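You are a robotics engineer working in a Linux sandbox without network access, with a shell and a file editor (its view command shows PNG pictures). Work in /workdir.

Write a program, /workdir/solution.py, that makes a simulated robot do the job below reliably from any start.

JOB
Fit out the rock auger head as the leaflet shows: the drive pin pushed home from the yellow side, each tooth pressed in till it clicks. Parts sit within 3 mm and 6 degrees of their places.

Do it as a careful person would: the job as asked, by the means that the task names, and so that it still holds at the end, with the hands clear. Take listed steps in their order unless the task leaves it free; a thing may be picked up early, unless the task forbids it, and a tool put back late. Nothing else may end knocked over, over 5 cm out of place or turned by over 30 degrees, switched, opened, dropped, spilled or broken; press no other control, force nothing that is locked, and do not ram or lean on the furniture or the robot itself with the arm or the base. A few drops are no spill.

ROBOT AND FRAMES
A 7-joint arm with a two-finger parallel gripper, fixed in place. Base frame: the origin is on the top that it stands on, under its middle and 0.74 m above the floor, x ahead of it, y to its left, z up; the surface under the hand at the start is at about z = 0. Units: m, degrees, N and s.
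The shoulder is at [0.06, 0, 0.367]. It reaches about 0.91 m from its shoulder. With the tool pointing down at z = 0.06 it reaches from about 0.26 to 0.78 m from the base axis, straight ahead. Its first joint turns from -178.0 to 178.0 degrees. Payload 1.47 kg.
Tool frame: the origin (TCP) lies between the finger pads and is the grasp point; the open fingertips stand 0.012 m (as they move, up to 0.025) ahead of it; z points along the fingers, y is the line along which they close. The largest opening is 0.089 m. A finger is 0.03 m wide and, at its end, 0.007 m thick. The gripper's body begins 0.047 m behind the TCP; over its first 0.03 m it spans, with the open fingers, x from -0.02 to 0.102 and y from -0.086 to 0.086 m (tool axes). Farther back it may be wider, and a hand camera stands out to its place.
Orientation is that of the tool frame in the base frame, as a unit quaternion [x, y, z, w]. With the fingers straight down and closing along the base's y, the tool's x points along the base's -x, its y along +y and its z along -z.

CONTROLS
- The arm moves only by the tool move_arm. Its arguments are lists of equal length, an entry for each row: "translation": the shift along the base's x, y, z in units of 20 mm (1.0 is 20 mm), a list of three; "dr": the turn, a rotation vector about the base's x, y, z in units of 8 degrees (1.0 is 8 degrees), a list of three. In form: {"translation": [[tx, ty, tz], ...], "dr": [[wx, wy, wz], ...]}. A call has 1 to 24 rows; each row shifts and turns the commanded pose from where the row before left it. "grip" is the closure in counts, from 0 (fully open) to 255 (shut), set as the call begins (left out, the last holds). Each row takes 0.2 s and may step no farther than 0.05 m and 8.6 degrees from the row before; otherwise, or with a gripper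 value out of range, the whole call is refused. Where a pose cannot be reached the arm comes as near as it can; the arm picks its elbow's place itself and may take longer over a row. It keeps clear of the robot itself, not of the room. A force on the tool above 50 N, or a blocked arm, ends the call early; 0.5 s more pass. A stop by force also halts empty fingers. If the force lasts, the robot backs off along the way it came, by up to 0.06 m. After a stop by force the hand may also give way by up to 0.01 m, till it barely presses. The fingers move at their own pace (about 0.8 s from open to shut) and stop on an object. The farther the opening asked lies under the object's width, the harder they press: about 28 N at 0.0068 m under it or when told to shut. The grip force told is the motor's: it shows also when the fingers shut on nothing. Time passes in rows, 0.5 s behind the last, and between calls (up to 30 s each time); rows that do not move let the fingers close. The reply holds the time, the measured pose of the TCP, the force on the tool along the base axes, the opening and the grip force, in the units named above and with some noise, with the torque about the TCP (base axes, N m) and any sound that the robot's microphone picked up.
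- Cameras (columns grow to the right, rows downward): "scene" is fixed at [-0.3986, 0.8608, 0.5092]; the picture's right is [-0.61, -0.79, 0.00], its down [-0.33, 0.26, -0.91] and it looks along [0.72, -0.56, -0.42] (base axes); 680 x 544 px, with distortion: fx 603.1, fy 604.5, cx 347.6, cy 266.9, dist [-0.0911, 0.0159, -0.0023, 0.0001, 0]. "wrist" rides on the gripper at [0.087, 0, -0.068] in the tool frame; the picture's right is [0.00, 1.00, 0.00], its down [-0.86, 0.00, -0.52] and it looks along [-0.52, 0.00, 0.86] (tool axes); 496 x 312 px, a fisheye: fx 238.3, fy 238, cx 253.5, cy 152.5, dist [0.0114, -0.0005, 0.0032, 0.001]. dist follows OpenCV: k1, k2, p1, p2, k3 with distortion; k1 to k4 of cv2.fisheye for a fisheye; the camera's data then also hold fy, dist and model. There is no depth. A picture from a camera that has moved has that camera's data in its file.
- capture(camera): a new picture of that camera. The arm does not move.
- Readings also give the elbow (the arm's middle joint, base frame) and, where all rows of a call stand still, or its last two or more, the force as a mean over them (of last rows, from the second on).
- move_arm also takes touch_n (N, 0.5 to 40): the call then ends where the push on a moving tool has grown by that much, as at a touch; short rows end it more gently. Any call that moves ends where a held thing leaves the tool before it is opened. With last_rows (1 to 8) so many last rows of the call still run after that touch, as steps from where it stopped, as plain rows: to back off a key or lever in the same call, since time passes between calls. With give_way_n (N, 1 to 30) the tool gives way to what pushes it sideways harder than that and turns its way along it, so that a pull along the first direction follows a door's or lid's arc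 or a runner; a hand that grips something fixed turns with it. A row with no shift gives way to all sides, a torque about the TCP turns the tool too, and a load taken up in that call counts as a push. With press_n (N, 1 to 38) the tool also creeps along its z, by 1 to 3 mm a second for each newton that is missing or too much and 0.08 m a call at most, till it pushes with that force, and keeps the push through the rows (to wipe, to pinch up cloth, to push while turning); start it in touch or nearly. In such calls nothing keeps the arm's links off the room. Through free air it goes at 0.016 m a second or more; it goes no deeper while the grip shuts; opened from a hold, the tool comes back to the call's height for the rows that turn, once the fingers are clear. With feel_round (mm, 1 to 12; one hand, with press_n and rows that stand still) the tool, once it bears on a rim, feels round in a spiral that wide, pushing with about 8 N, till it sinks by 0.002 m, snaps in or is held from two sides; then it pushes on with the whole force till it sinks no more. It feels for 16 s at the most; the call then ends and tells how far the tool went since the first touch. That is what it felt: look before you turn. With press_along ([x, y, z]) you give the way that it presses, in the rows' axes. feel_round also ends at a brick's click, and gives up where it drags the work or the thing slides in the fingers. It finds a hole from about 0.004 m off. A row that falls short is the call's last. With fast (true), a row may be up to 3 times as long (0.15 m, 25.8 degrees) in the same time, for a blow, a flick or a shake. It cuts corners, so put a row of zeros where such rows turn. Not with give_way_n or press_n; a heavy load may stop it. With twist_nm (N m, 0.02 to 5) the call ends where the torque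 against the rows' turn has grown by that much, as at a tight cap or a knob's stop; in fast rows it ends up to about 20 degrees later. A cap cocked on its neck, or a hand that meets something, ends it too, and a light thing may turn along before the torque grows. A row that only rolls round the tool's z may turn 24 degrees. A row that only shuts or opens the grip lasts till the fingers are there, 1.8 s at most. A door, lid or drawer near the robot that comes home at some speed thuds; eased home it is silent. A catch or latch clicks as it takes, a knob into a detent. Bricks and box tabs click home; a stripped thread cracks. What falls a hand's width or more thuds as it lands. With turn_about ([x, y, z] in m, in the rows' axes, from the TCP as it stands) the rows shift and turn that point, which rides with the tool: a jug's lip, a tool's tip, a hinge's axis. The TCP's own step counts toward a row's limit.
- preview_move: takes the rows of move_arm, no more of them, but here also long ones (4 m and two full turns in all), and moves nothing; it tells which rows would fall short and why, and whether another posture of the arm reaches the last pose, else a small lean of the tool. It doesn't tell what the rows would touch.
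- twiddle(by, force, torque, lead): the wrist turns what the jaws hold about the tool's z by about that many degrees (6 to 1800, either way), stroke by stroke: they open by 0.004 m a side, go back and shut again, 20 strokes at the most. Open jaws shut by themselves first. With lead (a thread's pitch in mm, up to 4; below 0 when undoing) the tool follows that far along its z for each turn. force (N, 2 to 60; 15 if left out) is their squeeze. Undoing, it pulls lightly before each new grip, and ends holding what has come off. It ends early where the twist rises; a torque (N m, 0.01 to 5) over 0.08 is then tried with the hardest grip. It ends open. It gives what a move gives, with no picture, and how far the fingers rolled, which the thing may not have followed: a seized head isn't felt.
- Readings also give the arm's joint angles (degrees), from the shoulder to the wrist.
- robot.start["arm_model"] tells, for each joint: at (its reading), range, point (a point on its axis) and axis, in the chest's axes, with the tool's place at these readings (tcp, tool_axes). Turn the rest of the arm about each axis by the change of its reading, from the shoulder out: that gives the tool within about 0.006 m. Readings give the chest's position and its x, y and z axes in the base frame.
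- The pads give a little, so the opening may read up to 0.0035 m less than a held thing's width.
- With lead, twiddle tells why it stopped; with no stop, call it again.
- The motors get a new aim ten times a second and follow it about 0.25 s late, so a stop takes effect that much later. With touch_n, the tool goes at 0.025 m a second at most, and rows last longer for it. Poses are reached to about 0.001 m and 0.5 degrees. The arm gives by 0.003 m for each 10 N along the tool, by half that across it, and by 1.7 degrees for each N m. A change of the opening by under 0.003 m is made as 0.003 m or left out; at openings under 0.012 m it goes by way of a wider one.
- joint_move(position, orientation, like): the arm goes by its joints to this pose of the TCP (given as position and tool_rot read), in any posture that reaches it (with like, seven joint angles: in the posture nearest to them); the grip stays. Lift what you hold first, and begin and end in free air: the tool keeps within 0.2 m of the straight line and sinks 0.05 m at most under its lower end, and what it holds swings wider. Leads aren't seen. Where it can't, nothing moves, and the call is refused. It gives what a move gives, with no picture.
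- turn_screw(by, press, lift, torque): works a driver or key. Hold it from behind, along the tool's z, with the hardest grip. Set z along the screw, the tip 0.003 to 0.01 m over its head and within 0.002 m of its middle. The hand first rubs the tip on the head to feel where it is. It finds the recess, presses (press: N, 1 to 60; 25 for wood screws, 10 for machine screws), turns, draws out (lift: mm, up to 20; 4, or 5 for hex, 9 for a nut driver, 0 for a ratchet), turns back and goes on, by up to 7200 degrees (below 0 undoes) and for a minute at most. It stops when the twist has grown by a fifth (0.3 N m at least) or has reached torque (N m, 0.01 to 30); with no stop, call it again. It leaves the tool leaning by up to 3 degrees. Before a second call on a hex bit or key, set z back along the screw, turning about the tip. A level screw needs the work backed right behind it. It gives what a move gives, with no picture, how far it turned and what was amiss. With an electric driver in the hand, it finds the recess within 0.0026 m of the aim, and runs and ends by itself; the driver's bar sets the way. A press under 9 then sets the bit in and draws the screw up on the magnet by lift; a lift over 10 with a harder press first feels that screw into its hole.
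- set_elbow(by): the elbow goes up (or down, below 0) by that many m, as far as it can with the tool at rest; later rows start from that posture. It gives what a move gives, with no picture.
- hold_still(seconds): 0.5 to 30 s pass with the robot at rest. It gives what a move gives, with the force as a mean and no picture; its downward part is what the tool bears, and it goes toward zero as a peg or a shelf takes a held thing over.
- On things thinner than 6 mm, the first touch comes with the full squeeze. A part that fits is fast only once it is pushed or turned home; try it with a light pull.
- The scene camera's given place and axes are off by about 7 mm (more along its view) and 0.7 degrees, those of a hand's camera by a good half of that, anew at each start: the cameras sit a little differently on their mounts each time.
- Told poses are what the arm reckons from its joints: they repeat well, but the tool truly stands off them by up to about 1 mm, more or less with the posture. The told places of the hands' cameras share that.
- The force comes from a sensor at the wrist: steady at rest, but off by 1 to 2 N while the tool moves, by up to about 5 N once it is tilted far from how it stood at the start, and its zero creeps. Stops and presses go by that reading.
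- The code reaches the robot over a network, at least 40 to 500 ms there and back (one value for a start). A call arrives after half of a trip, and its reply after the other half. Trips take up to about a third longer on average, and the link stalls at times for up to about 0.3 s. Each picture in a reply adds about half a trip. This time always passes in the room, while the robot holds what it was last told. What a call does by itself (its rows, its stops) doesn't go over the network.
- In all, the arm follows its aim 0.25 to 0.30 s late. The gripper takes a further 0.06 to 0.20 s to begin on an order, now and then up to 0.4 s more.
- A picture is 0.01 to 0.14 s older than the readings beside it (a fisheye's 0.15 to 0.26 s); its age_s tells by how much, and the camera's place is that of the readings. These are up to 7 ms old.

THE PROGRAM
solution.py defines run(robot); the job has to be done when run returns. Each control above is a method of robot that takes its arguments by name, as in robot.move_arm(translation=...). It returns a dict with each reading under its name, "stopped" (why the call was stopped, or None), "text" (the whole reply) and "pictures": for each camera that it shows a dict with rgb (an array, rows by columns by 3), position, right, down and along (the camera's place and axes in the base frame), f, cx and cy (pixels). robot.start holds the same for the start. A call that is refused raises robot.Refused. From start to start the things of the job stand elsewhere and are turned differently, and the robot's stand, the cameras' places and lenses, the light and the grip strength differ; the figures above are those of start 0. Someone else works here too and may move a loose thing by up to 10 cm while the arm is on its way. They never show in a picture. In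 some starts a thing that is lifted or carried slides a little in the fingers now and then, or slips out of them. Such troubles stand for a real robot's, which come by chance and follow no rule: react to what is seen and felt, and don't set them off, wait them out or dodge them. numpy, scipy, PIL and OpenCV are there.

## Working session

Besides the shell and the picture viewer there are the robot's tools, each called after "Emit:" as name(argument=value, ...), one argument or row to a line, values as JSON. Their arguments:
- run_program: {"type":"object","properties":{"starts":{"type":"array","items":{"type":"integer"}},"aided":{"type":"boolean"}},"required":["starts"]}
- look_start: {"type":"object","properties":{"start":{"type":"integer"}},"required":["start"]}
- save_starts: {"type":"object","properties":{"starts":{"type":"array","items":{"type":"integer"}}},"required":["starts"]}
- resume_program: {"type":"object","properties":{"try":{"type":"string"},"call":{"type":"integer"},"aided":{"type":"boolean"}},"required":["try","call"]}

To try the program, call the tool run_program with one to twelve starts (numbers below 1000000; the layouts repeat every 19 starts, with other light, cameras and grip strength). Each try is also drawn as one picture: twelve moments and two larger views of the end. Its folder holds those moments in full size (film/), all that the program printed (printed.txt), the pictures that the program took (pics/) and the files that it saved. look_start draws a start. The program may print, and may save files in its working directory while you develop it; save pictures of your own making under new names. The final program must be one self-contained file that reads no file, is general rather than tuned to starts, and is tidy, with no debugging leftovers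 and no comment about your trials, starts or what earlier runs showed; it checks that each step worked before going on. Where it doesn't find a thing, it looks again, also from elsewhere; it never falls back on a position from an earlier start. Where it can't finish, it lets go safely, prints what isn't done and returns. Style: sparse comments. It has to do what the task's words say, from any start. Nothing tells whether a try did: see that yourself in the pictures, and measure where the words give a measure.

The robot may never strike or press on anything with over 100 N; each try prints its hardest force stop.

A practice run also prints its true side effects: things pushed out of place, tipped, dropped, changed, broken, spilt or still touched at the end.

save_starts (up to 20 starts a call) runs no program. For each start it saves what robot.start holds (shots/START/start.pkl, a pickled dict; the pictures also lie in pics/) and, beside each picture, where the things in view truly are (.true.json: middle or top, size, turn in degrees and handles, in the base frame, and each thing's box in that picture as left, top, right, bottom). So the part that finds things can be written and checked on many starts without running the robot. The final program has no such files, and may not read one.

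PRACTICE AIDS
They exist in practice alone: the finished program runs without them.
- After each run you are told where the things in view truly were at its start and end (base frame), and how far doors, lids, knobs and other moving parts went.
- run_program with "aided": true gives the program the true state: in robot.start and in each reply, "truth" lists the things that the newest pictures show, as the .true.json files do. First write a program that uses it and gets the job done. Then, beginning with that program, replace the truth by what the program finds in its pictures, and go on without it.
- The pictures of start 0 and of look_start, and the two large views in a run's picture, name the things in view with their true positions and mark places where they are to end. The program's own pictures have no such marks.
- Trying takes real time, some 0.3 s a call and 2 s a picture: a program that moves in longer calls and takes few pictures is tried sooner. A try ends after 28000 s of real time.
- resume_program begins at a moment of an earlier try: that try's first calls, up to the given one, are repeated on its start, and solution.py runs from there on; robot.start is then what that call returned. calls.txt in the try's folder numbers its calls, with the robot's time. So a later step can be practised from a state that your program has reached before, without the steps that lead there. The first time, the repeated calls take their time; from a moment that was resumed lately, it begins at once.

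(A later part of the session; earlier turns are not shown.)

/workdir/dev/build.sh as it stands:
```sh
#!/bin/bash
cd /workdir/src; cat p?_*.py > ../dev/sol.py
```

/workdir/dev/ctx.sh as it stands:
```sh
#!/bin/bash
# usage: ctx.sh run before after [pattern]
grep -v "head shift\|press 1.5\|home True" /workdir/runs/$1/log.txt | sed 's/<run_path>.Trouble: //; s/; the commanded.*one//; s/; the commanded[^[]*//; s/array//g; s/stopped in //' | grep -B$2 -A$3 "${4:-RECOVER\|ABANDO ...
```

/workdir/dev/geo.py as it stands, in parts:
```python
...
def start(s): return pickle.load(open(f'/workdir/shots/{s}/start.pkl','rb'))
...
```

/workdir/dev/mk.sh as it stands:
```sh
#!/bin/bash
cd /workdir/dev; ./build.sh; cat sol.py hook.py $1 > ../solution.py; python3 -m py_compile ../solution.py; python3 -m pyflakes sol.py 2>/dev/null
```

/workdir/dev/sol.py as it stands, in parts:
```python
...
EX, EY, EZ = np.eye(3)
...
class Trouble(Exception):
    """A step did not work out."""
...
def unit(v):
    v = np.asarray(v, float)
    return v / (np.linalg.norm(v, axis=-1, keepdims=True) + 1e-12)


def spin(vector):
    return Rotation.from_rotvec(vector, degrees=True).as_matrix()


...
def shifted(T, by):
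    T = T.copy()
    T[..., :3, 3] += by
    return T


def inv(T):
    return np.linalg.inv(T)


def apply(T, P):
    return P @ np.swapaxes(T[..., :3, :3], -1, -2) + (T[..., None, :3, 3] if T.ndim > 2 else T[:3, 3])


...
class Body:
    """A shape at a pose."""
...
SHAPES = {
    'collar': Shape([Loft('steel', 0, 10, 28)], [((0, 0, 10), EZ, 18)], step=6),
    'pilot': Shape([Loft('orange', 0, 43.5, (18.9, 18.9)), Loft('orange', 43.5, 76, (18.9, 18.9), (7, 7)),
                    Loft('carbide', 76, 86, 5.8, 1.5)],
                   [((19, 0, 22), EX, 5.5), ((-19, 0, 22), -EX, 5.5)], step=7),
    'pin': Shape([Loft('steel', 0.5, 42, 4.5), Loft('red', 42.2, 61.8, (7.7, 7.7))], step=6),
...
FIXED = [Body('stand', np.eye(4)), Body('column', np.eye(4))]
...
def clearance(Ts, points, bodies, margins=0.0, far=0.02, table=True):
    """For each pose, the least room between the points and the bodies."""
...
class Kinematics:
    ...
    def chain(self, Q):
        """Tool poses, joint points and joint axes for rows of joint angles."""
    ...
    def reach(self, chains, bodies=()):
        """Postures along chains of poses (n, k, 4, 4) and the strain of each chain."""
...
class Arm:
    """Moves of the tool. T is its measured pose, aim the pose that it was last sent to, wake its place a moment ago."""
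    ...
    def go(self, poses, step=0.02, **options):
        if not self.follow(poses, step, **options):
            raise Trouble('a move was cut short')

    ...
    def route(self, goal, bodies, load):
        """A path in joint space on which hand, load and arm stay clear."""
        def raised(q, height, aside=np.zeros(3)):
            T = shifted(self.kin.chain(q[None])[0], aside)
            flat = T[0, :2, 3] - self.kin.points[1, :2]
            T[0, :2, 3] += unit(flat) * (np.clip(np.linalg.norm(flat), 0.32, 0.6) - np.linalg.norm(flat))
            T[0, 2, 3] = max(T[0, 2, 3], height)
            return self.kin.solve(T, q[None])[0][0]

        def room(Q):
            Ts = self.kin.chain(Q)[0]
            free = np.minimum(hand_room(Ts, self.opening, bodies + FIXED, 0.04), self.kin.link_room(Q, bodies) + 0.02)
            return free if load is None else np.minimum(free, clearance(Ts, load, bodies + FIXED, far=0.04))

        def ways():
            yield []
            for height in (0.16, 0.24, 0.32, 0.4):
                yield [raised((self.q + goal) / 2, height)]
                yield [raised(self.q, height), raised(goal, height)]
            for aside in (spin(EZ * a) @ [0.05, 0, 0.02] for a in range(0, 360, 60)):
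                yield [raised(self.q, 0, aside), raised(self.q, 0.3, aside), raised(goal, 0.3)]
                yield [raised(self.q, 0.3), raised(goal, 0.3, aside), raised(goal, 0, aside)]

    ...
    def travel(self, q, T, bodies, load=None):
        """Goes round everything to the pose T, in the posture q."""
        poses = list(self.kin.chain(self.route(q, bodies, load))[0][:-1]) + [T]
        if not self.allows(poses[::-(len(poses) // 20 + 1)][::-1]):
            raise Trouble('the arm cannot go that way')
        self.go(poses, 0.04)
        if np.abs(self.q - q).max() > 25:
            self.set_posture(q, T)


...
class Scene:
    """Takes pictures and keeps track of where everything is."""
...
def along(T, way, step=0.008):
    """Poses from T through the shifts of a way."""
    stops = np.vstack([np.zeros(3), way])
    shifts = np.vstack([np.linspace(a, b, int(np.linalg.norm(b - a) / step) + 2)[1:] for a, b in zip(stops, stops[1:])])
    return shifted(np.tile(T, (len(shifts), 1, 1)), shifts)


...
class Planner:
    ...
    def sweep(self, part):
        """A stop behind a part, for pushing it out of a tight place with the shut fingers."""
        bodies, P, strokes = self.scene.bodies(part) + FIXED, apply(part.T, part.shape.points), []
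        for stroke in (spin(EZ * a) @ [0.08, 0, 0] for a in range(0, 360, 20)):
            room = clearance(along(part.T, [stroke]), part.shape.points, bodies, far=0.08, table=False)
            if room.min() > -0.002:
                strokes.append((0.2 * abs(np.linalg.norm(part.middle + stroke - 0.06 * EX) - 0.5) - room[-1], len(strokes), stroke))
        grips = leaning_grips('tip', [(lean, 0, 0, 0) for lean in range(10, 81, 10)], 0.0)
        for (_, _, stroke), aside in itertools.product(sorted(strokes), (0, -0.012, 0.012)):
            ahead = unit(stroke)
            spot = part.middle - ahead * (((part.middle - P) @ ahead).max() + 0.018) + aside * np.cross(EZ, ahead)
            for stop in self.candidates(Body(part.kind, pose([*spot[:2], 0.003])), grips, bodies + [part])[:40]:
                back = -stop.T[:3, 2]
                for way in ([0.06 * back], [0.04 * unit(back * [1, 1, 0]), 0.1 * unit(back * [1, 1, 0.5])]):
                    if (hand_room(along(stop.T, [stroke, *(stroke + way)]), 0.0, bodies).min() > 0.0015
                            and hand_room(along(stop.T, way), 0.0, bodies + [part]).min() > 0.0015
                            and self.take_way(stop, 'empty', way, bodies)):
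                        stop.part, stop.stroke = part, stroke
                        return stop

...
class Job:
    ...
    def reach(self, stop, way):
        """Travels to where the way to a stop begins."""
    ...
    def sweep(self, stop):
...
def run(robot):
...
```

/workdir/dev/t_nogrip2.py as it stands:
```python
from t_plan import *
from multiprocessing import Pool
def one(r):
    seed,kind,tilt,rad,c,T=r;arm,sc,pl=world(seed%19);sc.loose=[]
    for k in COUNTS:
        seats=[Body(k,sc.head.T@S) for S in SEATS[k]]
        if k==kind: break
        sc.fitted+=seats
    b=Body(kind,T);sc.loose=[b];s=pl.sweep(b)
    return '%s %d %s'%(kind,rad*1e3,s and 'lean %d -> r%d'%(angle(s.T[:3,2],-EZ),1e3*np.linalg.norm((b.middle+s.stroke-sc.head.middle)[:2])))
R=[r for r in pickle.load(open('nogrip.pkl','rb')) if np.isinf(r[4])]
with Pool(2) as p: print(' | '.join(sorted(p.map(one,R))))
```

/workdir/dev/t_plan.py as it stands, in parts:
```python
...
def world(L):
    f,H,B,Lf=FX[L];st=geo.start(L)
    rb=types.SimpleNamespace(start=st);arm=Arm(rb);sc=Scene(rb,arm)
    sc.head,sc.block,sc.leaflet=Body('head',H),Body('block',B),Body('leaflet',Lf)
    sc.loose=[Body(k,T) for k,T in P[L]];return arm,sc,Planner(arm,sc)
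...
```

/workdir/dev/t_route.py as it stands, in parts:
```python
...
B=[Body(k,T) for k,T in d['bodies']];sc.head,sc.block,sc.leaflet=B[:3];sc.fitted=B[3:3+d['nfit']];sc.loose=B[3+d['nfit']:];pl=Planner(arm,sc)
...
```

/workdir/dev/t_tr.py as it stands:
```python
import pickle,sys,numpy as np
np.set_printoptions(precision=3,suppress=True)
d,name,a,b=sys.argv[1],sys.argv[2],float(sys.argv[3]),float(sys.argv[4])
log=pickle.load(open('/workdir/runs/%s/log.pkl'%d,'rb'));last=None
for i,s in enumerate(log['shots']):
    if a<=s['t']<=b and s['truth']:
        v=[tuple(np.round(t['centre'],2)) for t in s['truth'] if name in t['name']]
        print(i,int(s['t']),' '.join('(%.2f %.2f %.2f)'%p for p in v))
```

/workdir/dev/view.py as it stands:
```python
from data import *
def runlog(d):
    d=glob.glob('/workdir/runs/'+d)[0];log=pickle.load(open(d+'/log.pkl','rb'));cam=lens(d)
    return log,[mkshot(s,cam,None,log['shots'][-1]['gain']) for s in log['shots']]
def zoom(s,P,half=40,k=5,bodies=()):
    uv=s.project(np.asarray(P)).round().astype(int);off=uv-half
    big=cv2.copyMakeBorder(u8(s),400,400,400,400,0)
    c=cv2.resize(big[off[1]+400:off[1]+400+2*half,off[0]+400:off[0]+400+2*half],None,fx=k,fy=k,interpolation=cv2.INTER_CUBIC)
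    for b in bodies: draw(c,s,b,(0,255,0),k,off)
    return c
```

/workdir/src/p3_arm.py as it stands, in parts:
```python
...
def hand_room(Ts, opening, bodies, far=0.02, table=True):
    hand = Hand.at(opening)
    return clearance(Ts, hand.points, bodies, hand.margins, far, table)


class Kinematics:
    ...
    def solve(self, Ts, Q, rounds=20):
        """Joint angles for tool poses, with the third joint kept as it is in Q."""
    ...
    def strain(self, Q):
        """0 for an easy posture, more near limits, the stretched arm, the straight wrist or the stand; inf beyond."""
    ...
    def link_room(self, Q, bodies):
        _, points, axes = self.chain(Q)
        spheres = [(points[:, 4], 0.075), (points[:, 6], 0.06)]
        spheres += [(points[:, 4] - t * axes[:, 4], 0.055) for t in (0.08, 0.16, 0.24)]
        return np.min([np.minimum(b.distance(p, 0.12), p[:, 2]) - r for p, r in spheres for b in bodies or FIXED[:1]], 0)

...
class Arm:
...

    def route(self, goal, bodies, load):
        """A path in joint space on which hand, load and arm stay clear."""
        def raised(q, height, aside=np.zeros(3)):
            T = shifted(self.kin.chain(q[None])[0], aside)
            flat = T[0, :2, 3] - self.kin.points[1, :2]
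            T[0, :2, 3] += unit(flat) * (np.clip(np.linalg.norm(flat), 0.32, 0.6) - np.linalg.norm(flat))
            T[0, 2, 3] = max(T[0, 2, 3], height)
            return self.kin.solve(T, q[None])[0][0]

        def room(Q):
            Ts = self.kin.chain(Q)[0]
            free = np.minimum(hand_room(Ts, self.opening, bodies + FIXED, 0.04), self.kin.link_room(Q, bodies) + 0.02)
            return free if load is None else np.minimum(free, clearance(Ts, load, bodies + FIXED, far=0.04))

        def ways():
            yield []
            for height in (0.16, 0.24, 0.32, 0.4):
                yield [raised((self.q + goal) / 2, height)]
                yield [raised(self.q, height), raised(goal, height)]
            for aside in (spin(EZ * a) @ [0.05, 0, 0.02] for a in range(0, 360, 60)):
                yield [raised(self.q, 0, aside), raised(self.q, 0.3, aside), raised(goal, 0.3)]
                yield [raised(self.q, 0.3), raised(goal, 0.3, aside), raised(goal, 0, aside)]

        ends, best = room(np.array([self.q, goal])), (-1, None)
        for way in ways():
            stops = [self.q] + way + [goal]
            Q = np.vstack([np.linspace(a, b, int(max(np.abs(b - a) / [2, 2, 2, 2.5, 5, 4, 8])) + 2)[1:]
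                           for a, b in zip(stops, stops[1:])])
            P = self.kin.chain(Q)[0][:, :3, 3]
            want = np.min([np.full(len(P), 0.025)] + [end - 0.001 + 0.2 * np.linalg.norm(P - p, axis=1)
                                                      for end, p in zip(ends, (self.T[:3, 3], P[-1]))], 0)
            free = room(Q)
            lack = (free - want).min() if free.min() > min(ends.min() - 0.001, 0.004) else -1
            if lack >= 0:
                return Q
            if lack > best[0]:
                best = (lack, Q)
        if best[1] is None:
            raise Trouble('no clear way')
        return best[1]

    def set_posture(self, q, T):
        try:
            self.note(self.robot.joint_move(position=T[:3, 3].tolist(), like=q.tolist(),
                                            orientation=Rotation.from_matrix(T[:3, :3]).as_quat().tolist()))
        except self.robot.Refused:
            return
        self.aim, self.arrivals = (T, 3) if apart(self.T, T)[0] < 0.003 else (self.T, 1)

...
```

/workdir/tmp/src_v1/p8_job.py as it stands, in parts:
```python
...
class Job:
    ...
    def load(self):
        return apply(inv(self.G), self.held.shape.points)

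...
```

```bash
cd /workdir/dev; cat t_route.py; cat > t_case.py <<'EOF'
from t_plan import *
log=pickle.load(open('/workdir/runs/015_start9/log.pkl','rb'));s=log['shots'][57]
arm,sc,pl=world(9);B=[Body(k,T) for k,T in s['bodies']]
sc.head,sc.block,sc.leaflet=B[:3];sc.fitted=B[3:3+s['nfit']];sc.loose=B[3+s['nfit']:]
print([(p.kind,p.middle) for p in sc.loose])
s=log['shots'][58];B=[Body(k,T) for k,T in s['bodies']]
for s in log['shots'][43:50]:
    for k,T in s['bodies']:
        if k=='sleeve' and np.linalg.norm(Body(k,T).middle-[0.425,0.438,0.015])<0.01: part=Body(k,T)
sc.loose=[p for p in sc.loose if p.kind!='sleeve']+[part]
H=inv(sc.head.T);print(apply(H,part.middle),H[:3,:3]@part.axis,apply(H,np.zeros(3)),apply(H,sc.leaflet.T[:3,3]))
bodies=sc.bodies(part)+FIXED
print(clearance(part.T[None],part.shape.points,bodies,table=False))
for a in range(0,360,20):
    stroke=sc.head.T[:3,:3]@spin(EZ*a)@[0.08,0,0];room=clearance(along(part.T,[stroke]),part.shape.points,bodies,far=0.08,table=False);print(a,'%.3f %.3f'%(room.min(),room[-1]),end=' | ')
print(pl.sweep(part))
pickle.dump((sc.head,sc.block,sc.leaflet,sc.fitted,sc.loose),open('case9.pkl','wb'))
EOF
python3 t_case.py
```

```text
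from view import *
import types
run,i=sys.argv[1],int(sys.argv[2]);log,S=runlog(run);L=int(run.split('start')[1])%19
st=geo.start(L);rb=types.SimpleNamespace(start=st);arm=Arm(rb);sc=Scene(rb,arm);d=log['shots'][i]
B=[Body(k,T) for k,T in d['bodies']];sc.head,sc.block,sc.leaflet=B[:3];sc.fitted=B[3:3+d['nfit']];sc.loose=B[3+d['nfit']:];pl=Planner(arm,sc)
arm.T=d['tool'];arm.opening=d['opening'];arm.q=arm.kin.reach(arm.T[None,None],sc.bodies())[0][0,0];print(arm.T,arm.q)
kind=d['held'][0];G=d['G'];seats=[Body(kind,sc.head.T@T) for T in SEATS[kind]]
stop,seat=pl.put(Grip(kind,G,arm.opening),seats);load=apply(inv(G),SHAPES[kind].points);goal=stop.postures['loaded'];print(goal)
for q in (arm.q,goal):
    Ts=arm.kin.chain(q[None])[0]
    print([(b.kind,round(hand_room(Ts,arm.opening,[b],0.04,False)[0],3),round(arm.kin.link_room(q[None],[b])[0],3),round(clearance(Ts,load,[b],far=0.04,table=False)[0],3)) for b in sc.bodies()+FIXED if hand_room(Ts,arm.opening,[b],0.04,False)[0]<0.035])
try: print(len(arm.route(goal,sc.bodies(),load)))
except Trouble as e: print(e)
import sol,inspect
src=inspect.getsource(Arm.route).replace("            if lack >= 0:","            print(len(Q),round(lack,3),round(free.min(),3),P[free.argmin()],[np.round(w) for w in way])\n            if lack >= 0:")
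import textwrap;exec(textwrap.dedent(src),sol.__dict__)
try: sol.route(arm,goal,sc.bodies(),load)
except Trouble as e: print(e)
[('tooth', array([0.22, 0.36, 0.01])), ('tooth', array([0.47, 0.12, 0.01])), ('tooth', array([0.22, 0.02, 0.01])), ('tooth', array([0.4 , 0.21, 0.01]))]
[-0.07 -0.09  0.02] [0.97 0.13 0.19] [0.36 0.35 0.  ] [-0.19 -0.01  0.  ]
[0.]
0 0.000 0.000 | 20 -0.007 -0.007 | 40 -0.009 -0.009 | 60 -0.018 -0.018 | 80 -0.007 -0.007 | 100 -0.007 -0.007 | 120 -0.007 0.014 | 140 -0.007 0.018 | 160 -0.003 0.024 | 180 0.000 0.029 | 200 0.002 0.035 | 220 0.004 0.045 | 240 0.005 0.042 | 260 0.006 0.047 | 280 0.006 0.040 | 300 0.005 0.034 | 320 0.004 0.032 | 340 0.002 0.026 | None
```

```bash
cd /workdir/src; python3 - <<'EOF'
s=open('p7_plan.py').read()
s=s.replace("for stroke in (spin(EZ * a) @ [0.08, 0, 0] for a in range(0, 360, 20)):","for stroke in (spin(EZ * a) @ [length, 0, 0] for a in range(0, 360, 20) for length in (0.08, 0.04)):")
s=s.replace("itertools.product(sorted(strokes), (0, -0.012, 0.012))","itertools.product(sorted(strokes), (0, -0.016, 0.016))")
open('p7_plan.py','w').write(s)
s=open('p3_arm.py').read()
s=s.replace('''            for height in (0.16, 0.24, 0.32, 0.4):
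                yield [raised((self.q + goal) / 2, height)]
                yield [raised(self.q, height), raised(goal, height)]
''','''            for height in (0.12, 0.15, 0.18, 0.21, 0.25, 0.32, 0.4):
                for shares in ([0.7], [0.5], [0.3], [0.4, 1], [0, 0.6], [0, 1]):
                    yield [raised(self.q + share * (goal - self.q), height) for share in shares]
''')
s=s.replace('"""A path in joint space on which hand, load and arm stay clear."""','"""A low path in joint space on which hand, load and arm stay clear."""')
s=s.replace("        self.go(poses, 0.04)\n","        self.go(poses, 0.04 if load is None else 0.02)\n")
open('p3_arm.py','w').write(s)
EOF
cd ../dev; ./build.sh; python3 t_case.py | tail -1 | rev | cut -c1-50 | rev; python3 t_nogrip2.py | tr '|' '\n' | grep None
cat > t_route2.py <<'EOF'
from view import *
import types,time
from multiprocessing import Pool
def one(run):
    log=pickle.load(open('/workdir/runs/%s/log.pkl'%run,'rb'));L=int(run.split('start')[1])%19
    st=geo.start(L);rb=types.SimpleNamespace(start=st);arm=Arm(rb);sc=Scene(rb,arm);out=[]
    S=log['shots']
    for d,e in zip(S,S[1:]):
        if not(d['held'] and e['held'] and 'G' in d and 'G' in e): continue
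        B=[Body(k,T) for k,T in d['bodies']]
        arm.T=d['tool'];arm.opening=d['opening'];Q,c=arm.kin.reach(np.array([d['tool'],e['tool']])[:,None],B)
        if not np.isfinite(c).all(): continue
        arm.q=Q[0,0];load=apply(inv(d['G']),SHAPES[d['held'][0]].points);t=time.time()
        try: R=arm.route(Q[1,0],B,load)
        except Trouble: out.append((np.nan,)*4);continue
        z=arm.kin.chain(R)[0][:,2,3];out.append((z.mean(),z.max(),z.max()-max(z[0],z[-1]),time.time()-t))
    return out
with Pool(2) as p: R=np.array(sum(p.map(one,['014_start1','014_start2','014_start4','014_start5','015_start3','015_start11']),[]))
print(len(R),np.isnan(R[:,0]).sum(),np.nanpercentile(R,[50,75,90,100],0).T.round(3))
EOF
python3 t_route2.py; cp sol.py sol_new.py; sed -i 's/for height in (0.12, 0.15, 0.18, 0.21, 0.25, 0.32, 0.4):/for height in (0.16,0.24,0.32,0.4):/; s/for shares in (\[0.7\].*/for shares in ([0.5],[0,1]):/' sol.py; python3 t_route2.py; ./build.sh
```

```text
79 0 [[0.2  0.23 0.26 0.29]
 [0.23 0.26 0.32 0.4 ]
 [0.04 0.08 0.15 0.28]
 [1.14 2.1  3.55 7.66]]
79 0 [[0.21 0.25 0.28 0.32]
 [0.24 0.32 0.33 0.42]
 [0.06 0.12 0.15 0.3 ]
 [0.25 0.51 0.99 3.22]]bash: rev: command not found
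bash: rev: command not found
```

```bash
cd /workdir/dev; python3 t_case.py | tail -c 60; sed -e "s/out.append((z.mean().*/out.append((z.mean(),z.max(),0,0));print(d['held'][0],(z[[0,len(z)\/\/4,len(z)\/\/2,3*len(z)\/\/4,-1]]*100).astype(int),np.abs(Q[0,0]-Q[1,0]).round()[[0,4,5,6]],'%.1f'%(time.time()-t))/; s/\['014_start1'.*11'\]/['015_start3','014_start4']/; s/Pool(2)/Pool(1)/" t_route2.py > t_route3.py; python3 t_route3.py
```

```text
 300 0.005 0.034 | 320 0.004 0.032 | 340 0.002 0.026 | None
25 0 [[0.2  0.23 0.27 0.29]
 [0.21 0.31 0.32 0.4 ]
 [0.   0.   0.   0.  ]
 [0.   0.   0.   0.  ]]
```

```bash
cd /workdir/dev; python3 -u t_route3.py
```

```text
collar [11 15 19 19 17] [12.  0. 15. 63.] 0.5
pilot [14 19 21 21 19] [23.  1. 16. 93.] 0.4
pin [12 24 30 26 14] [ 8.  8. 13. 17.] 1.3
sleeve [14 16 18 20 18] [ 9. 28.  8. 83.] 0.3
sleeve [14 24 24 24 18] [ 47.  22.   1. 186.] 1.0
sleeve [14 26 32 32 18] [ 25.   7.  42. 169.] 1.2
sleeve [14 17 19 20 18] [ 6. 10. 18. 91.] 0.6
tooth [12 24 24 24 20] [ 41. 100.  40.  91.] 1.7
tooth [12 16 18 19 20] [ 23.  35.  27. 153.] 0.4
tooth [12 20 22 22 20] [  2.  94.  71. 178.] 1.1
tooth [10 15 23 30 19] [ 41.  78.  45. 267.] 2.2
collar [11 15 19 20 17] [24.  0. 22. 73.] 0.5
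pilot [11 17 21 21 19] [15. 46. 42. 35.] 0.7
pin [12 15 14 14 14] [16.  6.  2. 22.] 0.2
sleeve [14 17 20 19 18] [ 11.  30.   1. 104.] 0.4
sleeve [15 31 32 31 18] [27. 24.  9. 28.] 1.2
sleeve [14 26 31 31 18] [43. 10. 35. 64.] 1.3
sleeve [13 17 20 21 18] [  8.  18.   5. 143.] 0.9
tooth [12 21 24 24 20] [ 45.  37.  10. 134.] 1.3
tooth [20 20 20 20 20] [2. 3. 5. 2.] 0.0
tooth [10 13 17 20 20] [  3.  35.  25. 230.] 0.9
tooth [12 25 25 25 11] [62.  8.  4. 18.] 2.1
tooth [11 17 20 20 20] [ 45.  61.   5. 111.] 0.9
tooth [12 30 40 29 11] [ 35.  16.  10. 126.] 3.8
tooth [11 20 29 28 20] [ 42.  18.   9. 176.] 1.7
25 0 [[0.2  0.23 0.27 0.29]
 [0.21 0.31 0.32 0.4 ]
 [0.   0.   0.   0.  ]
 [0.   0.   0.   0.  ]]
```

```bash
cd /workdir/src; python3 - <<'EOF'
s=open('p3_arm.py').read()
a=s.index('    def route(self, goal, bodies, load):');b=s.index('    def set_posture(')
s=s[:a]+'''    def route(self, goal, bodies, load):
        """A path in joint space on which hand, load and arm stay clear; a load goes round things rather than high over them."""
        def via(share, height, aside=np.zeros(3)):
            q = self.q + share * (goal - self.q)
            T = shifted(self.kin.chain(q[None])[0], aside)
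            flat = T[0, :2, 3] - self.kin.points[1, :2]
            T[0, :2, 3] += unit(flat) * (np.clip(np.linalg.norm(flat), 0.3, 0.64) - np.linalg.norm(flat))
            T[0, 2, 3] = max(T[0, 2, 3], height)
            return self.kin.solve(T, q[None])[0][0]

        def room(Q):
            Ts = self.kin.chain(Q)[0]
            free = np.minimum(hand_room(Ts, self.opening, bodies + FIXED, 0.04), self.kin.link_room(Q, bodies) + 0.02)
            return free if load is None else np.minimum(free, clearance(Ts, load, bodies + FIXED, far=0.04))

        def ways():
            yield []
            across = unit(np.cross(EZ, self.kin.chain(goal[None])[0][0, :3, 3] - self.T[:3, 3]))
            for height in (0.13, 0.17, 0.21, 0.25, 0.32, 0.4):
                for shares in ([0.7], [0.4], [0.4, 1], [0, 0.6], [0, 1]):
                    yield [via(share, height) for share in shares]
                for aside in () if load is None else (0.08, -0.08, 0.16, -0.16):
                    for shares in ([0.6], [0.35, 0.85]):
                        yield [via(share, height, aside * across) for share in shares]
            for aside in (spin(EZ * a) @ [0.05, 0, 0.02] for a in range(0, 360, 60)):
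                yield [via(0, 0, aside), via(0, 0.3, aside), via(1, 0.3)]
                yield [via(0, 0.3), via(1, 0.3, aside), via(1, 0, aside)]

        ends, best = room(np.array([self.q, goal])), (-1, None)
        least = min(ends.min() - 0.001, 0.004)
        for way in ways():
            stops = [self.q] + way + [goal]
            Q = np.vstack([np.linspace(a, b, int(max(np.abs(b - a) / [2, 2, 2, 2.5, 5, 4, 8])) + 2)[1:]
                           for a, b in zip(stops, stops[1:])])
            if room(Q[::-6]).min() < least or (way and np.isinf(self.kin.strain(np.array(way))).any() and height_ok):
                continue
            P, free = self.kin.chain(Q)[0][:, :3, 3], room(Q)
            want = np.min([np.full(len(P), 0.02)] + [end - 0.001 + 0.2 * np.linalg.norm(P - p, axis=1)
                                                     for end, p in zip(ends, (self.T[:3, 3], P[-1]))], 0)
            if (free - want).min() >= 0:
                return Q
            if free.min() > least and (free - want).min() > best[0]:
                best = ((free - want).min(), Q)
        if best[1] is None:
            raise Trouble('no clear way')
        return best[1]

'''.replace(" or (way and np.isinf(self.kin.strain(np.array(way))).any() and height_ok)","")+s[b:]
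open('p3_arm.py','w').write(s)
EOF
cd ../dev; ./build.sh; python3 -u t_route3.py; python3 t_route2.py
```

```text
collar [11 15 19 20 17] [12.  0. 15. 63.] 0.9
pilot [14 19 21 21 19] [23.  1. 16. 93.] 0.8
pin [11 14 16 15 14] [ 8.  8. 13. 17.] 0.5
sleeve [14 16 18 20 18] [ 9. 28.  8. 83.] 0.5
sleeve [14 21 25 25 18] [ 47.  22.   1. 186.] 1.4
sleeve [14 26 32 32 18] [ 25.   7.  42. 169.] 1.7
sleeve [14 17 20 20 18] [ 6. 10. 18. 91.] 0.9
tooth [11 16 20 20 20] [ 41. 100.  40.  91.] 1.2
tooth [11 14 17 19 20] [ 23.  35.  27. 153.] 0.0
tooth [11 18 22 21 20] [  2.  94.  71. 178.] 0.5
tooth [10 18 20 20 19] [ 41.  78.  45. 267.] 1.5
collar [11 15 19 20 17] [24.  0. 22. 73.] 1.0
pilot [11 17 21 21 19] [15. 46. 42. 35.] 0.7
pin [12 13 13 13 14] [16.  6.  2. 22.] 0.1
sleeve [13 15 16 17 18] [ 11.  30.   1. 104.] 0.2
sleeve [15 31 32 26 18] [27. 24.  9. 28.] 1.7
sleeve [14 22 24 24 18] [43. 10. 35. 64.] 1.4
sleeve [14 18 21 21 18] [  8.  18.   5. 143.] 1.2
tooth [12 21 24 24 20] [ 45.  37.  10. 134.] 1.4
tooth [20 20 20 20 20] [2. 3. 5. 2.] 0.0
tooth [10 13 17 20 20] [  3.  35.  25. 230.] 1.4
tooth [11 16 21 20 11] [62.  8.  4. 18.] 1.3
tooth [10 12 15 18 20] [ 45.  61.   5. 111.] 0.5
tooth [11 19 22 19 11] [ 35.  16.  10. 126.] 1.3
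tooth [11 14 18 20 20] [ 42.  18.   9. 176.] 0.3
25 0 [[0.19 0.2  0.22 0.27]
 [0.21 0.23 0.25 0.32]
 [0.   0.   0.   0.  ]
 [0.   0.   0.   0.  ]]
79 0 [[0.18 0.2  0.23 0.28]
 [0.21 0.22 0.26 0.35]
 [0.02 0.03 0.09 0.17]
 [1.13 1.77 2.46 5.54]]
```

```bash
cd /workdir/src; python3 - <<'EOF'
s=open('p3_arm.py').read()
s=s.replace("            if room(Q[::-6]).min() < least:\n","            if (way and np.isinf(self.kin.strain(np.array(way))).any()) or room(Q[::-6]).min() < least:\n")
s=s.replace("np.full(len(P), 0.02)]","np.full(len(P), 0.025)]")
open('p3_arm.py','w').write(s)
EOF
cd ../dev; ./build.sh; python3 t_route2.py
sed -e "s/if not(d\['held'\] and e\['held'\] and 'G' in d and 'G' in e): continue/if d['held'] or e['held'] or len(d['bodies'])<4 or len(out)>25: continue/; s/load=apply.*points);t=/load=None;t=/" t_route2.py > t_route4.py; python3 t_route4.py; ./mk.sh
```

```text
79 0 [[0.18 0.21 0.23 0.28]
 [0.21 0.23 0.26 0.35]
 [0.02 0.05 0.11 0.17]
 [1.25 1.91 2.97 7.96]]
144 0 [[0.2  0.24 0.28 0.39]
 [0.23 0.26 0.3  0.4 ]
 [0.   0.02 0.04 0.2 ]
 [0.07 0.57 0.97 3.6 ]]
```

Emit:
run_program(
  starts=[12,13,14,15,16,17,18],
  aided=true,
)

```text
start 12: the program ran to its end; ended at 768 s after 371 calls; force stops 0; side effects: none; picture: runs/016_start12/film.png
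truly, at the start (base frame, m): wear sleeve middle [0.509, -0.245, 0.019], turned 140.0 degrees; wear sleeve middle [0.618, 0.072, 0.019], turned -44.0 degrees; wear sleeve middle [0.64, -0.256, 0.019], turned -67.0 degrees; wear sleeve middle [0.778, -0.015, 0.019], turned -144.0 degrees; wear collar middle [0.645, -0.14, 0.005], turned 137.0 degrees; pilot point middle [0.302, -0.175, 0.043], turned 51.0 degrees; drive pin middle [0.459, 0.097, 0.007], turned 155.0 degrees; bullet tooth middle [0.258, 0.191, 0.014], turned -31.0 degrees; bullet tooth middle [0.557, 0.029, 0.014], turned 28.0 degrees; bullet tooth middle [0.369, 0.03, 0.013], turned -57.0 degrees; bullet tooth middle [0.381, 0.177, 0.014], turned 129.0 degrees
truly, at the end (base frame, m): wear sleeve middle [0.409, -0.038, 0.111], turned -178.0 degrees; wear sleeve middle [0.511, -0.131, 0.111], turned -31.0 degrees; wear sleeve middle [0.496, -0.188, 0.111], turned -68.0 degrees; wear sleeve middle [0.394, -0.095, 0.111], turned 55.0 degrees; wear collar middle [0.452, -0.113, 0.097], turned -118.0 degrees; pilot point middle [0.452, -0.114, 0.145], turned -45.0 degrees; drive pin middle [0.458, -0.108, 0.122], turned 135.0 degrees; bullet tooth middle [0.515, -0.122, 0.138], turned -136.0 degrees; bullet tooth middle [0.505, -0.184, 0.138], turned -127.0 degrees; bullet tooth middle [0.4, -0.042, 0.138], turned 34.0 degrees; bullet tooth middle [0.39, -0.104, 0.138], turned 102.0 degrees; leaflet middle [0.27, -0.344, 0.133], turned 137.0 degrees
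The auger head is fitted out.

start 13: the program ran to its end; ended at 893 s after 430 calls; force stops 0; side effects: none; picture: runs/016_start13/film.png
truly, at the start (base frame, m): wear sleeve middle [0.044, 0.327, 0.019], turned 19.0 degrees; wear sleeve middle [0.211, 0.329, 0.019], turned 144.0 degrees; wear sleeve middle [0.207, 0.416, 0.019], turned 35.0 degrees; wear sleeve middle [0.101, 0.374, 0.019], turned 86.0 degrees; wear collar middle [0.353, 0.193, 0.005], turned -169.0 degrees; pilot point middle [0.279, 0.759, 0.043], turned -41.0 degrees; drive pin middle [0.447, 0.498, 0.007], turned 54.0 degrees; bullet tooth middle [0.332, 0.425, 0.014], turned 145.0 degrees; bullet tooth middle [0.362, 0.632, 0.014], turned -127.0 degrees; bullet tooth middle [0.519, 0.479, 0.014], turned -135.0 degrees; bullet tooth middle [0.575, 0.584, 0.014], turned 105.0 degrees
truly, at the end (base frame, m): wear sleeve middle [0.222, 0.479, 0.111], turned 82.0 degrees; wear sleeve middle [0.315, 0.58, 0.112], turned -65.0 degrees; wear sleeve middle [0.258, 0.595, 0.111], turned 95.0 degrees; wear sleeve middle [0.165, 0.494, 0.111], turned -171.0 degrees; wear collar middle [0.241, 0.538, 0.097], turned -104.0 degrees; pilot point middle [0.24, 0.537, 0.145], turned -135.0 degrees; drive pin middle [0.246, 0.531, 0.122], turned 44.0 degrees; bullet tooth middle [0.232, 0.475, 0.138], turned 165.0 degrees; bullet tooth middle [0.249, 0.6, 0.138], turned -41.0 degrees; bullet tooth middle [0.312, 0.59, 0.138], turned -30.0 degrees; bullet tooth middle [0.169, 0.485, 0.138], turned 129.0 degrees; leaflet middle [0.04, 0.644, 0.133], turned 42.0 degrees
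The auger head is fitted out.

start 14: the program ran to its end; ended at 1031 s after 502 calls; force stops 0; side effects: none; picture: runs/016_start14/film.png
truly, at the start (base frame, m): wear sleeve middle [0.147, 0.725, 0.019], turned -74.0 degrees; wear sleeve middle [0.238, 0.331, 0.019], turned 127.0 degrees; wear sleeve middle [0.151, 0.447, 0.019], turned -118.0 degrees; wear sleeve middle [0.343, 0.709, 0.019], turned 124.0 degrees; wear collar middle [0.246, 0.628, 0.005], turned -27.0 degrees; pilot point middle [0.439, 0.314, 0.043], turned -32.0 degrees; drive pin middle [0.145, 0.316, 0.007], turned -52.0 degrees; bullet tooth middle [0.054, 0.432, 0.014], turned -55.0 degrees; bullet tooth middle [0.457, 0.211, 0.014], turned -154.0 degrees; bullet tooth middle [0.359, 0.307, 0.014], turned -70.0 degrees; bullet tooth middle [0.355, 0.068, 0.014], turned 111.0 degrees; leaflet middle [0.604, 0.407, 0.133], turned -90.0 degrees
truly, at the end (base frame, m): wear sleeve middle [0.287, 0.366, 0.111], turned -126.0 degrees; wear sleeve middle [0.282, 0.504, 0.111], turned -55.0 degrees; wear sleeve middle [0.333, 0.534, 0.111], turned -170.0 degrees; wear sleeve middle [0.338, 0.396, 0.111], turned 54.0 degrees; wear collar middle [0.309, 0.45, 0.097], turned -40.0 degrees; pilot point middle [0.31, 0.45, 0.145], turned 90.0 degrees; drive pin middle [0.302, 0.45, 0.122], turned -89.0 degrees; bullet tooth middle [0.272, 0.501, 0.138], turned 67.0 degrees; bullet tooth middle [0.323, 0.537, 0.138], turned -5.0 degrees; bullet tooth middle [0.348, 0.399, 0.138], turned 29.0 degrees; bullet tooth middle [0.297, 0.363, 0.138], turned 134.0 degrees; leaflet middle [0.61, 0.408, 0.133], turned -89.0 degrees
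Setback: a move was cut short
Setback: a move was cut short
Setback: a move was cut short
Setback: the tooth did not go in
The auger head is fitted out.

start 15: the program ran to its end; ended at 833 s after 385 calls; force stops 0; side effects: none; picture: runs/016_start15/film.png
truly, at the start (base frame, m): wear sleeve middle [0.552, 0.444, 0.019], turned 42.0 degrees; wear sleeve middle [0.429, 0.4, 0.019], turned 140.0 degrees; wear sleeve middle [0.665, 0.137, 0.019], turned 72.0 degrees; wear sleeve middle [0.529, 0.334, 0.019], turned 128.0 degrees; wear collar middle [0.679, 0.319, 0.005], turned 116.0 degrees; pilot point middle [0.286, 0.104, 0.043], turned 81.0 degrees; drive pin middle [0.355, 0.198, 0.007], turned -155.0 degrees; bullet tooth middle [0.487, -0.097, 0.014], turned -71.0 degrees; bullet tooth middle [0.469, 0.028, 0.014], turned -21.0 degrees; bullet tooth middle [0.347, 0.31, 0.014], turned 44.0 degrees; bullet tooth middle [0.455, 0.282, 0.014], turned 26.0 degrees
truly, at the end (base frame, m): wear sleeve middle [0.519, 0.112, 0.111], turned -38.0 degrees; wear sleeve middle [0.462, 0.127, 0.111], turned 43.0 degrees; wear sleeve middle [0.555, 0.228, 0.111], turned -157.0 degrees; wear sleeve middle [0.613, 0.213, 0.111], turned -68.0 degrees; wear collar middle [0.538, 0.17, 0.097], turned 58.0 degrees; pilot point middle [0.538, 0.17, 0.145], turned 45.0 degrees; drive pin middle [0.532, 0.175, 0.122], turned -135.0 degrees; bullet tooth middle [0.466, 0.117, 0.138], turned 74.0 degrees; bullet tooth middle [0.529, 0.107, 0.138], turned 110.0 degrees; bullet tooth middle [0.546, 0.233, 0.138], turned -16.0 degrees; bullet tooth middle [0.608, 0.222, 0.138], turned -51.0 degrees; leaflet middle [0.773, 0.031, 0.133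], turned -135.0 degrees
Setback: a move was cut short
The auger head is fitted out.

start 16: the program ran to its end; ended at 773 s after 355 calls; force stops 0; side effects: none; picture: runs/016_start16/film.png
truly, at the start (base frame, m): wear sleeve middle [0.785, 0.15, 0.019], turned 15.0 degrees; wear sleeve middle [0.305, 0.143, 0.019], turned 178.0 degrees; wear sleeve middle [0.724, 0.171, 0.019], turned 59.0 degrees; wear sleeve middle [0.624, 0.246, 0.019], turned -148.0 degrees; wear collar middle [0.683, 0.346, 0.005], turned 107.0 degrees; pilot point middle [0.405, 0.376, 0.043], turned -158.0 degrees; drive pin middle [0.328, 0.362, 0.007], turned 177.0 degrees; bullet tooth middle [0.323, 0.263, 0.014], turned 155.0 degrees; bullet tooth middle [0.283, 0.263, 0.013], turned 7.0 degrees; bullet tooth middle [0.146, 0.352, 0.014], turned 23.0 degrees; bullet tooth middle [0.297, 0.092, 0.014], turned 50.0 degrees; leaflet middle [0.436, -0.077, 0.133], turned 169.0 degrees
truly, at the end (base frame, m): wear sleeve middle [0.396, 0.162, 0.111], turned -99.0 degrees; wear sleeve middle [0.366, 0.213, 0.111], turned 67.0 degrees; wear sleeve middle [0.504, 0.218, 0.111], turned 114.0 degrees; wear sleeve middle [0.534, 0.167, 0.111], turned -20.0 degrees; wear collar middle [0.451, 0.19, 0.097], turned 116.0 degrees; pilot point middle [0.45, 0.189, 0.145], turned 180.0 degrees; drive pin middle [0.45, 0.198, 0.122], turned -180.0 degrees; bullet tooth middle [0.501, 0.228, 0.138], turned -90.0 degrees; bullet tooth middle [0.399, 0.152, 0.138], turned 142.0 degrees; bullet tooth middle [0.538, 0.177, 0.138], turned -79.0 degrees; bullet tooth middle [0.363, 0.203, 0.138], turned 55.0 degrees; leaflet middle [0.436, -0.077, 0.133], turned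 169.0 degrees
The auger head is fitted out.

start 17: the program ran to its end; ended at 1192 s after 549 calls; force stops 0; side effects: none; picture: runs/016_start17/film.png
truly, at the start (base frame, m): wear sleeve middle [0.131, 0.403, 0.019], turned 153.0 degrees; wear sleeve middle [0.442, 0.111, 0.019], turned 64.0 degrees; wear sleeve middle [0.172, 0.13, 0.019], turned -169.0 degrees; wear sleeve middle [0.282, 0.067, 0.019], turned -25.0 degrees; wear collar middle [0.248, 0.393, 0.005], turned -117.0 degrees; pilot point middle [0.627, 0.169, 0.043], turned 110.0 degrees; drive pin middle [0.571, 0.142, 0.007], turned -8.0 degrees; bullet tooth middle [0.817, 0.278, 0.014], turned -137.0 degrees; bullet tooth middle [0.728, 0.18, 0.014], turned 110.0 degrees; bullet tooth middle [0.519, 0.146, 0.014], turned -10.0 degrees; bullet tooth middle [0.585, 0.382, 0.014], turned 79.0 degrees
truly, at the end (base frame, m): wear sleeve middle [0.504, 0.338, 0.111], turned -123.0 degrees; wear sleeve middle [0.534, 0.287, 0.111], turned 150.0 degrees; wear sleeve middle [0.366, 0.333, 0.111], turned -101.0 degrees; wear sleeve middle [0.396, 0.282, 0.111], turned 43.0 degrees; wear collar middle [0.45, 0.31, 0.097], turned -107.0 degrees; pilot point middle [0.449, 0.311, 0.145], turned 0.0 degrees; drive pin middle [0.449, 0.302, 0.122], turned 0.0 degrees; bullet tooth middle [0.537, 0.297, 0.138], turned -123.0 degrees; bullet tooth middle [0.362, 0.323, 0.138], turned 107.0 degrees; bullet tooth middle [0.399, 0.272, 0.138], turned -163.0 degrees; bullet tooth middle [0.501, 0.348, 0.138], turned -130.0 degrees; leaflet middle [0.539, 0.554, 0.133], turned 8.0 degrees
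Setback: a move was cut short
Setback: a move was cut short
Setback: a move was cut short
Setback: a move was cut short
The auger head is fitted out.

start 18: the program ran to its end; ended at 716 s after 364 calls; force stops 0; side effects: none; picture: runs/016_start18/film.png
truly, at the start (base frame, m): wear sleeve middle [0.363, 0.732, 0.019], turned -68.0 degrees; wear sleeve middle [0.159, 0.656, 0.019], turned 106.0 degrees; wear sleeve middle [0.223, 0.686, 0.019], turned 100.0 degrees; wear sleeve middle [0.368, 0.644, 0.019], turned -80.0 degrees; wear collar middle [0.074, 0.756, 0.005], turned -168.0 degrees; pilot point middle [0.409, 0.407, 0.043], turned -6.0 degrees; drive pin middle [0.124, 0.421, 0.007], turned -111.0 degrees; bullet tooth middle [0.122, 0.508, 0.014], turned -111.0 degrees; bullet tooth middle [0.328, 0.102, 0.014], turned -59.0 degrees; bullet tooth middle [0.023, 0.436, 0.014], turned -129.0 degrees; bullet tooth middle [0.451, 0.313, 0.014], turned 36.0 degrees; leaflet middle [0.6, 0.561, 0.133], turned -88.0 degrees
truly, at the end (base frame, m): wear sleeve middle [0.338, 0.446, 0.111], turned -111.0 degrees; wear sleeve middle [0.333, 0.584, 0.111], turned 82.0 degrees; wear sleeve middle [0.287, 0.416, 0.111], turned -112.0 degrees; wear sleeve middle [0.282, 0.554, 0.111], turned -110.0 degrees; wear collar middle [0.31, 0.5, 0.097], turned -148.0 degrees; pilot point middle [0.31, 0.5, 0.145], turned 90.0 degrees; drive pin middle [0.302, 0.5, 0.122], turned -89.0 degrees; bullet tooth middle [0.272, 0.551, 0.138], turned 76.0 degrees; bullet tooth middle [0.323, 0.587, 0.138], turned 1.0 degrees; bullet tooth middle [0.297, 0.413, 0.138], turned 112.0 degrees; bullet tooth middle [0.348, 0.449, 0.138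], turned -49.0 degrees; leaflet middle [0.6, 0.561, 0.133], turned -88.0 degrees
The auger head is fitted out.
```

```bash
cd /workdir/dev; python3 t_tr.py 016_start14 leaflet 0 2000 | awk 'NF>2{k=$3 $4; if(k!=l)print; l=k}'; python3 - <<'EOF'
import pickle
for s in (12,13,14,15,16,17,18):
    log=pickle.load(open('/workdir/runs/016_start%d/log.pkl'%s,'rb'));last=None
    for i,x in enumerate(log['shots']):
        for t in x['truth'] or []:
            if t['name']=='leaflet' and (t['centre'],t['yaw'])!=last: last=(t['centre'],t['yaw']);print(s,i,x['t'],last)
EOF
./ctx.sh 016_start14 4 3; ./ctx.sh 016_start17 2 2
```

```text
0 3 (0.60 0.41 0.13)
68 886 (0.61 0.41 0.13)
12 0 7.9 ([0.27, -0.344, 0.133], 137.0)
13 0 4.1 ([0.04, 0.644, 0.133], 42.0)
14 0 3.3 ([0.604, 0.407, 0.133], -90.0)
14 68 886.1 ([0.61, 0.408, 0.133], -89.0)
15 0 5.8 ([0.773, 0.031, 0.133], -135.0)
16 0 7.2 ([0.436, -0.077, 0.133], 169.0)
17 0 13.4 ([0.539, 0.554, 0.133], 8.0)
18 0 3.4 ([0.6, 0.561, 0.133], -88.0)
  30.1 SURVEY 11
  30.1 PICK collar [0.25 0.63 0.01] lean 0t w56 cost 0.0
  50.8    looked #7 True 0.5mm 0.0deg  11
  62.2    STOPPED row 6: the held thing left the tool [0.25 0.63 0.07] 0.0
  62.2 RECOVER a move was cut short
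  71.5 SEARCHED ('collar', ([0.25, 0.63, 0.03])) True #8 [(([0.25, 0.63, 0.01]), 0)]
  71.5 PICK collar [0.25 0.63 0.01] lean 0t w56 cost 0.0
  80.3    looked #9 True 1.0mm 0.0deg  11
--
 526.1    standing tooth #45 3.0
 526.1 PICK tooth [0.35 0.07 0.01] lean 60t w25 cost 0.5
 536.2    looked #46 True 1.4mm 1.9deg  3
 547.2    STOPPED row 8: the held thing left the tool [0.39 0.09 0.09] 0.0
 547.2 RECOVER a move was cut short
 557.9 SEARCHED ('tooth', ([0.38, 0.08, 0.05])) True #47 [(([0.36, 0.31, 0.01]), 93), (([0.05, 0.43, 0.01]), 93), (([0.37, 0.08, 0.01]), 93)]
 557.9 PICK tooth [0.37 0.08 0.01] lean 60t w25 cost 0.5
 566.2    looked #48 True 1.2mm 0.0deg  3
--
 676.4    press 38  p[-0.7 -0.4  0. ] r[-0.6  0.6 -0.1] F[ 1.  4. 37.] w0.0
 680.9 PICK tooth [0.36 0.31 0.01] lean 90t w28 cost 1.0
 693.4    looked #57 True 2.8mm 4.4deg  1
 704.8    STOPPED row 7: the held thing left the tool [0.36 0.29 0.09] 0.0
 704.8 RECOVER a move was cut short
 715.0 SEARCHED ('tooth', ([0.36, 0.3 , 0.05])) True #58 [(([0.33, 0.33, 0.01]), 93)]
 715.0 SWEEP tooth [0.33 0.33 0.01] [0.08 0.   0.  ] lean 30
 749.6 SEARCHED ('tooth', ([0.41, 0.33, 0.01])) True #59 [(([0.39, 0.35, 0.01]), 93)]
--
 830.5    touch True p[ 0.5  0.6 28.8] r[ 0.  -3.1 -0.1] F[-0. -0.  1.] w25.6
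 834.5    press 10  p[-1.   0.1 28.2] r[ 0.1 -3.9  0.2] F[-0. -1.  8.] w25.6
 846.9    STOPPED row 5: it sank and bears again, or is held from two sides[0.34 0.4  0.18] 0.0256
 846.9    press 14 feel p[-4.4 -0.2 17.5] r[ 0.8 -2.9  0.4] F[-0.  1.  1.] w25.6
 849.1 RECOVER the tooth did not go in
 852.2    STOPPED row 8: the held thing left the tool [0.35 0.4  0.2 ] 0.0
 852.2    touch (25, 0.005) True 1.0
 852.2 ABANDON
 902.2 SEARCHED ('tooth', ([0.08, 0.5 , 0.03])) True #70 [(([0.5 , 0.21, 0.01]), 93)]
 902.2 PICK tooth [0.5  0.21 0.01] lean 90s w15 cost 0.9
 913.8    looked #71 True 1.1mm 0.7deg  1
--
1021.7    standing tooth #81 1.1
1021.7    standing tooth #81 1.9
1021.7    standing tooth #81 0.9
1021.7    standing tooth #81 0.7
1021.7 RECOVER NoneType: None
1030.4 END [] cpu 79
 231.2    looked #20 True 0.8mm 0.0deg  8
 243.4    STOPPED row 7: the held thing left the tool [0.13 0.4  0.11] 0.0144
 243.4 RECOVER a move was cut short
 255.8 SEARCHED ('sleeve', ([0.13, 0.4 , 0.07])) True #21 [(([0.17, 0.13, 0.02]), 0), (([0.44, 0.11, 0.02]), 0), (([0.28, 0.07, 0.02]), 0), (([0.12, 0
 255.8 PICK sleeve [0.44 0.11 0.02] lean 0t w34 cost 0.3
--
 520.2 INSERT sleeve 5 cost 0.2 short 0
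 524.5    STOPPED row 5: the held thing left the tool [0.18 0.42 0.16] 0.0
 524.5 RECOVER a move was cut short
 532.6 SEARCHED ('sleeve', ([0.13, 0.41, 0.12])) True #43 [(([0.12, 0.42, 0.02]), 180)]
 532.6 PICK sleeve [0.12 0.42 0.02] lean 165t w23 cost 2.2
--
 603.2    HEARD thud
 603.2    STOPPED row 12: the held thing left the tool [0.24 0.38 0.26] 0.0
 603.2 RECOVER a move was cut short
 631.5 SEARCHED ('sleeve', ([0.2 , 0.36, 0.23])) True #53 [(([0.49, 0.16, 0.02]), 79)]
 631.5 PICK sleeve [0.49 0.16 0.02] lean 60t w34 cost 1.3
--
 816.2    looked #67 True 0.9mm 0.1deg  3
 829.3    STOPPED row 12: the held thing left the tool [0.55 0.14 0.11] 0.0
 829.3 RECOVER a move was cut short
 838.5 SEARCHED ('tooth', ([0.54, 0.14, 0.07])) True #68 [(([0.59, 0.38, 0.01]), 93), (([0.82, 0.28, 0.01]), 93), (([0.54, 0.1 , 0.01]), 93)]
 838.5 PICK tooth [0.54 0.1  0.01] lean 60s w25 cost 0.9
--
1180.9    standing tooth #93 1.0
1180.9    standing tooth #93 0.5
1180.9 RECOVER NoneType: None
1190.7 END [] cpu 80
```

```bash
cd /workdir/dev; cat > lg.sh <<'EOF'
#!/bin/bash
grep -v "press 1.5\|home True" /workdir/runs/$1/log.txt | sed 's/<run_path>.Trouble: //; s/; the commanded.*one//; s/; the commanded[^[]*//; s/array//g; s/stopped in //; s/np.float64//' | awk -v a=$2 -v b=$3 '$1>=a && $1<=b' | cut -c1-160
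EOF
chmod +x lg.sh; ./lg.sh 016_start14 745 905; ls ../runs/016_start14; awk '$0 ~ /8[4-9][0-9]\.[0-9]/' ../runs/016_start14/calls.txt | cut -c1-200 | head -40
```

```text
 749.6 SEARCHED ('tooth', ([0.41, 0.33, 0.01])) True #59 [(([0.39, 0.35, 0.01]), 93)]
 749.6 PICK tooth [0.39 0.35 0.01] lean 90t w15 cost 1.7
 759.0    looked #60 True 0.8mm 0.1deg  1
 771.4    in hand #61 [ 0.1  0.  -0.3] [0.  1.4 0. ] 0.96 68 w16.0
 771.4 SETDOWN (([0.08, 0.5 , 0.02]), (0.0))
 784.6    in hand #62 [-0.  -0.  -0.1] [ 0.  -0.1  0. ] 0.87 62 w16.0
 790.6    touch (3, 0.004) True 5.4
 796.2 PICK tooth [0.08 0.5  0.01] lean 60t w25 cost 0.7
 804.4    looked #64 True 1.3mm 0.3deg  1
 816.5    in hand #65 [-0.3 -0.  -0.4] [0. 1. 0.] 0.40 26 w25.9
 816.5 INSERT tooth 9 cost 0.4 short 0
 827.7    in hand #66 [1.1 0.1 1.3] [0.  4.4 0. ] 0.78 47 w25.6
 827.7    head shift [ 0.14 -0.16 -0.16]
 830.5    touch True p[ 0.5  0.6 28.8] r[ 0.  -3.1 -0.1] F[-0. -0.  1.] w25.6
 834.5    press 10  p[-1.   0.1 28.2] r[ 0.1 -3.9  0.2] F[-0. -1.  8.] w25.6
 846.9    STOPPED row 5: it sank and bears again, or is held from two sides[0.34 0.4  0.18] 0.0256
 846.9    press 14 feel p[-4.4 -0.2 17.5] r[ 0.8 -2.9  0.4] F[-0.  1.  1.] w25.6
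 849.1 RECOVER the tooth did not go in
 852.2    STOPPED row 8: the held thing left the tool [0.35 0.4  0.2 ] 0.0
 852.2    touch (25, 0.005) True 1.0
 852.2 ABANDON
 902.2 SEARCHED ('tooth', ([0.08, 0.5 , 0.03])) True #70 [(([0.5 , 0.21, 0.01]), 93)]
 902.2 PICK tooth [0.5  0.21 0.01] lean 90s w15 cost 0.9
calls.txt
film
film.png
log.pkl
log.txt
pics
printed.txt
solution.py
414 846.9 s move_arm
415 849.1 s move_arm
416 850.1 s move_arm
417 852.2 s move_arm
418 854.5 s preview_move
419 860.1 s move_arm
420 862.3 s move_arm
421 867.9 s move_arm
422 869.3 s move_arm
423 870.9 s move_arm
424 871.9 s move_arm
425 875.3 s move_arm
426 877.0 s move_arm
427 878.0 s move_arm
428 878.4 s preview_move
429 880.6 s move_arm
430 880.8 s capture
431 881.3 s preview_move
432 886.1 s move_arm
433 886.4 s capture
434 886.9 s preview_move
435 892.5 s move_arm
436 895.9 s move_arm
437 896.1 s capture
438 896.6 s preview_move
```

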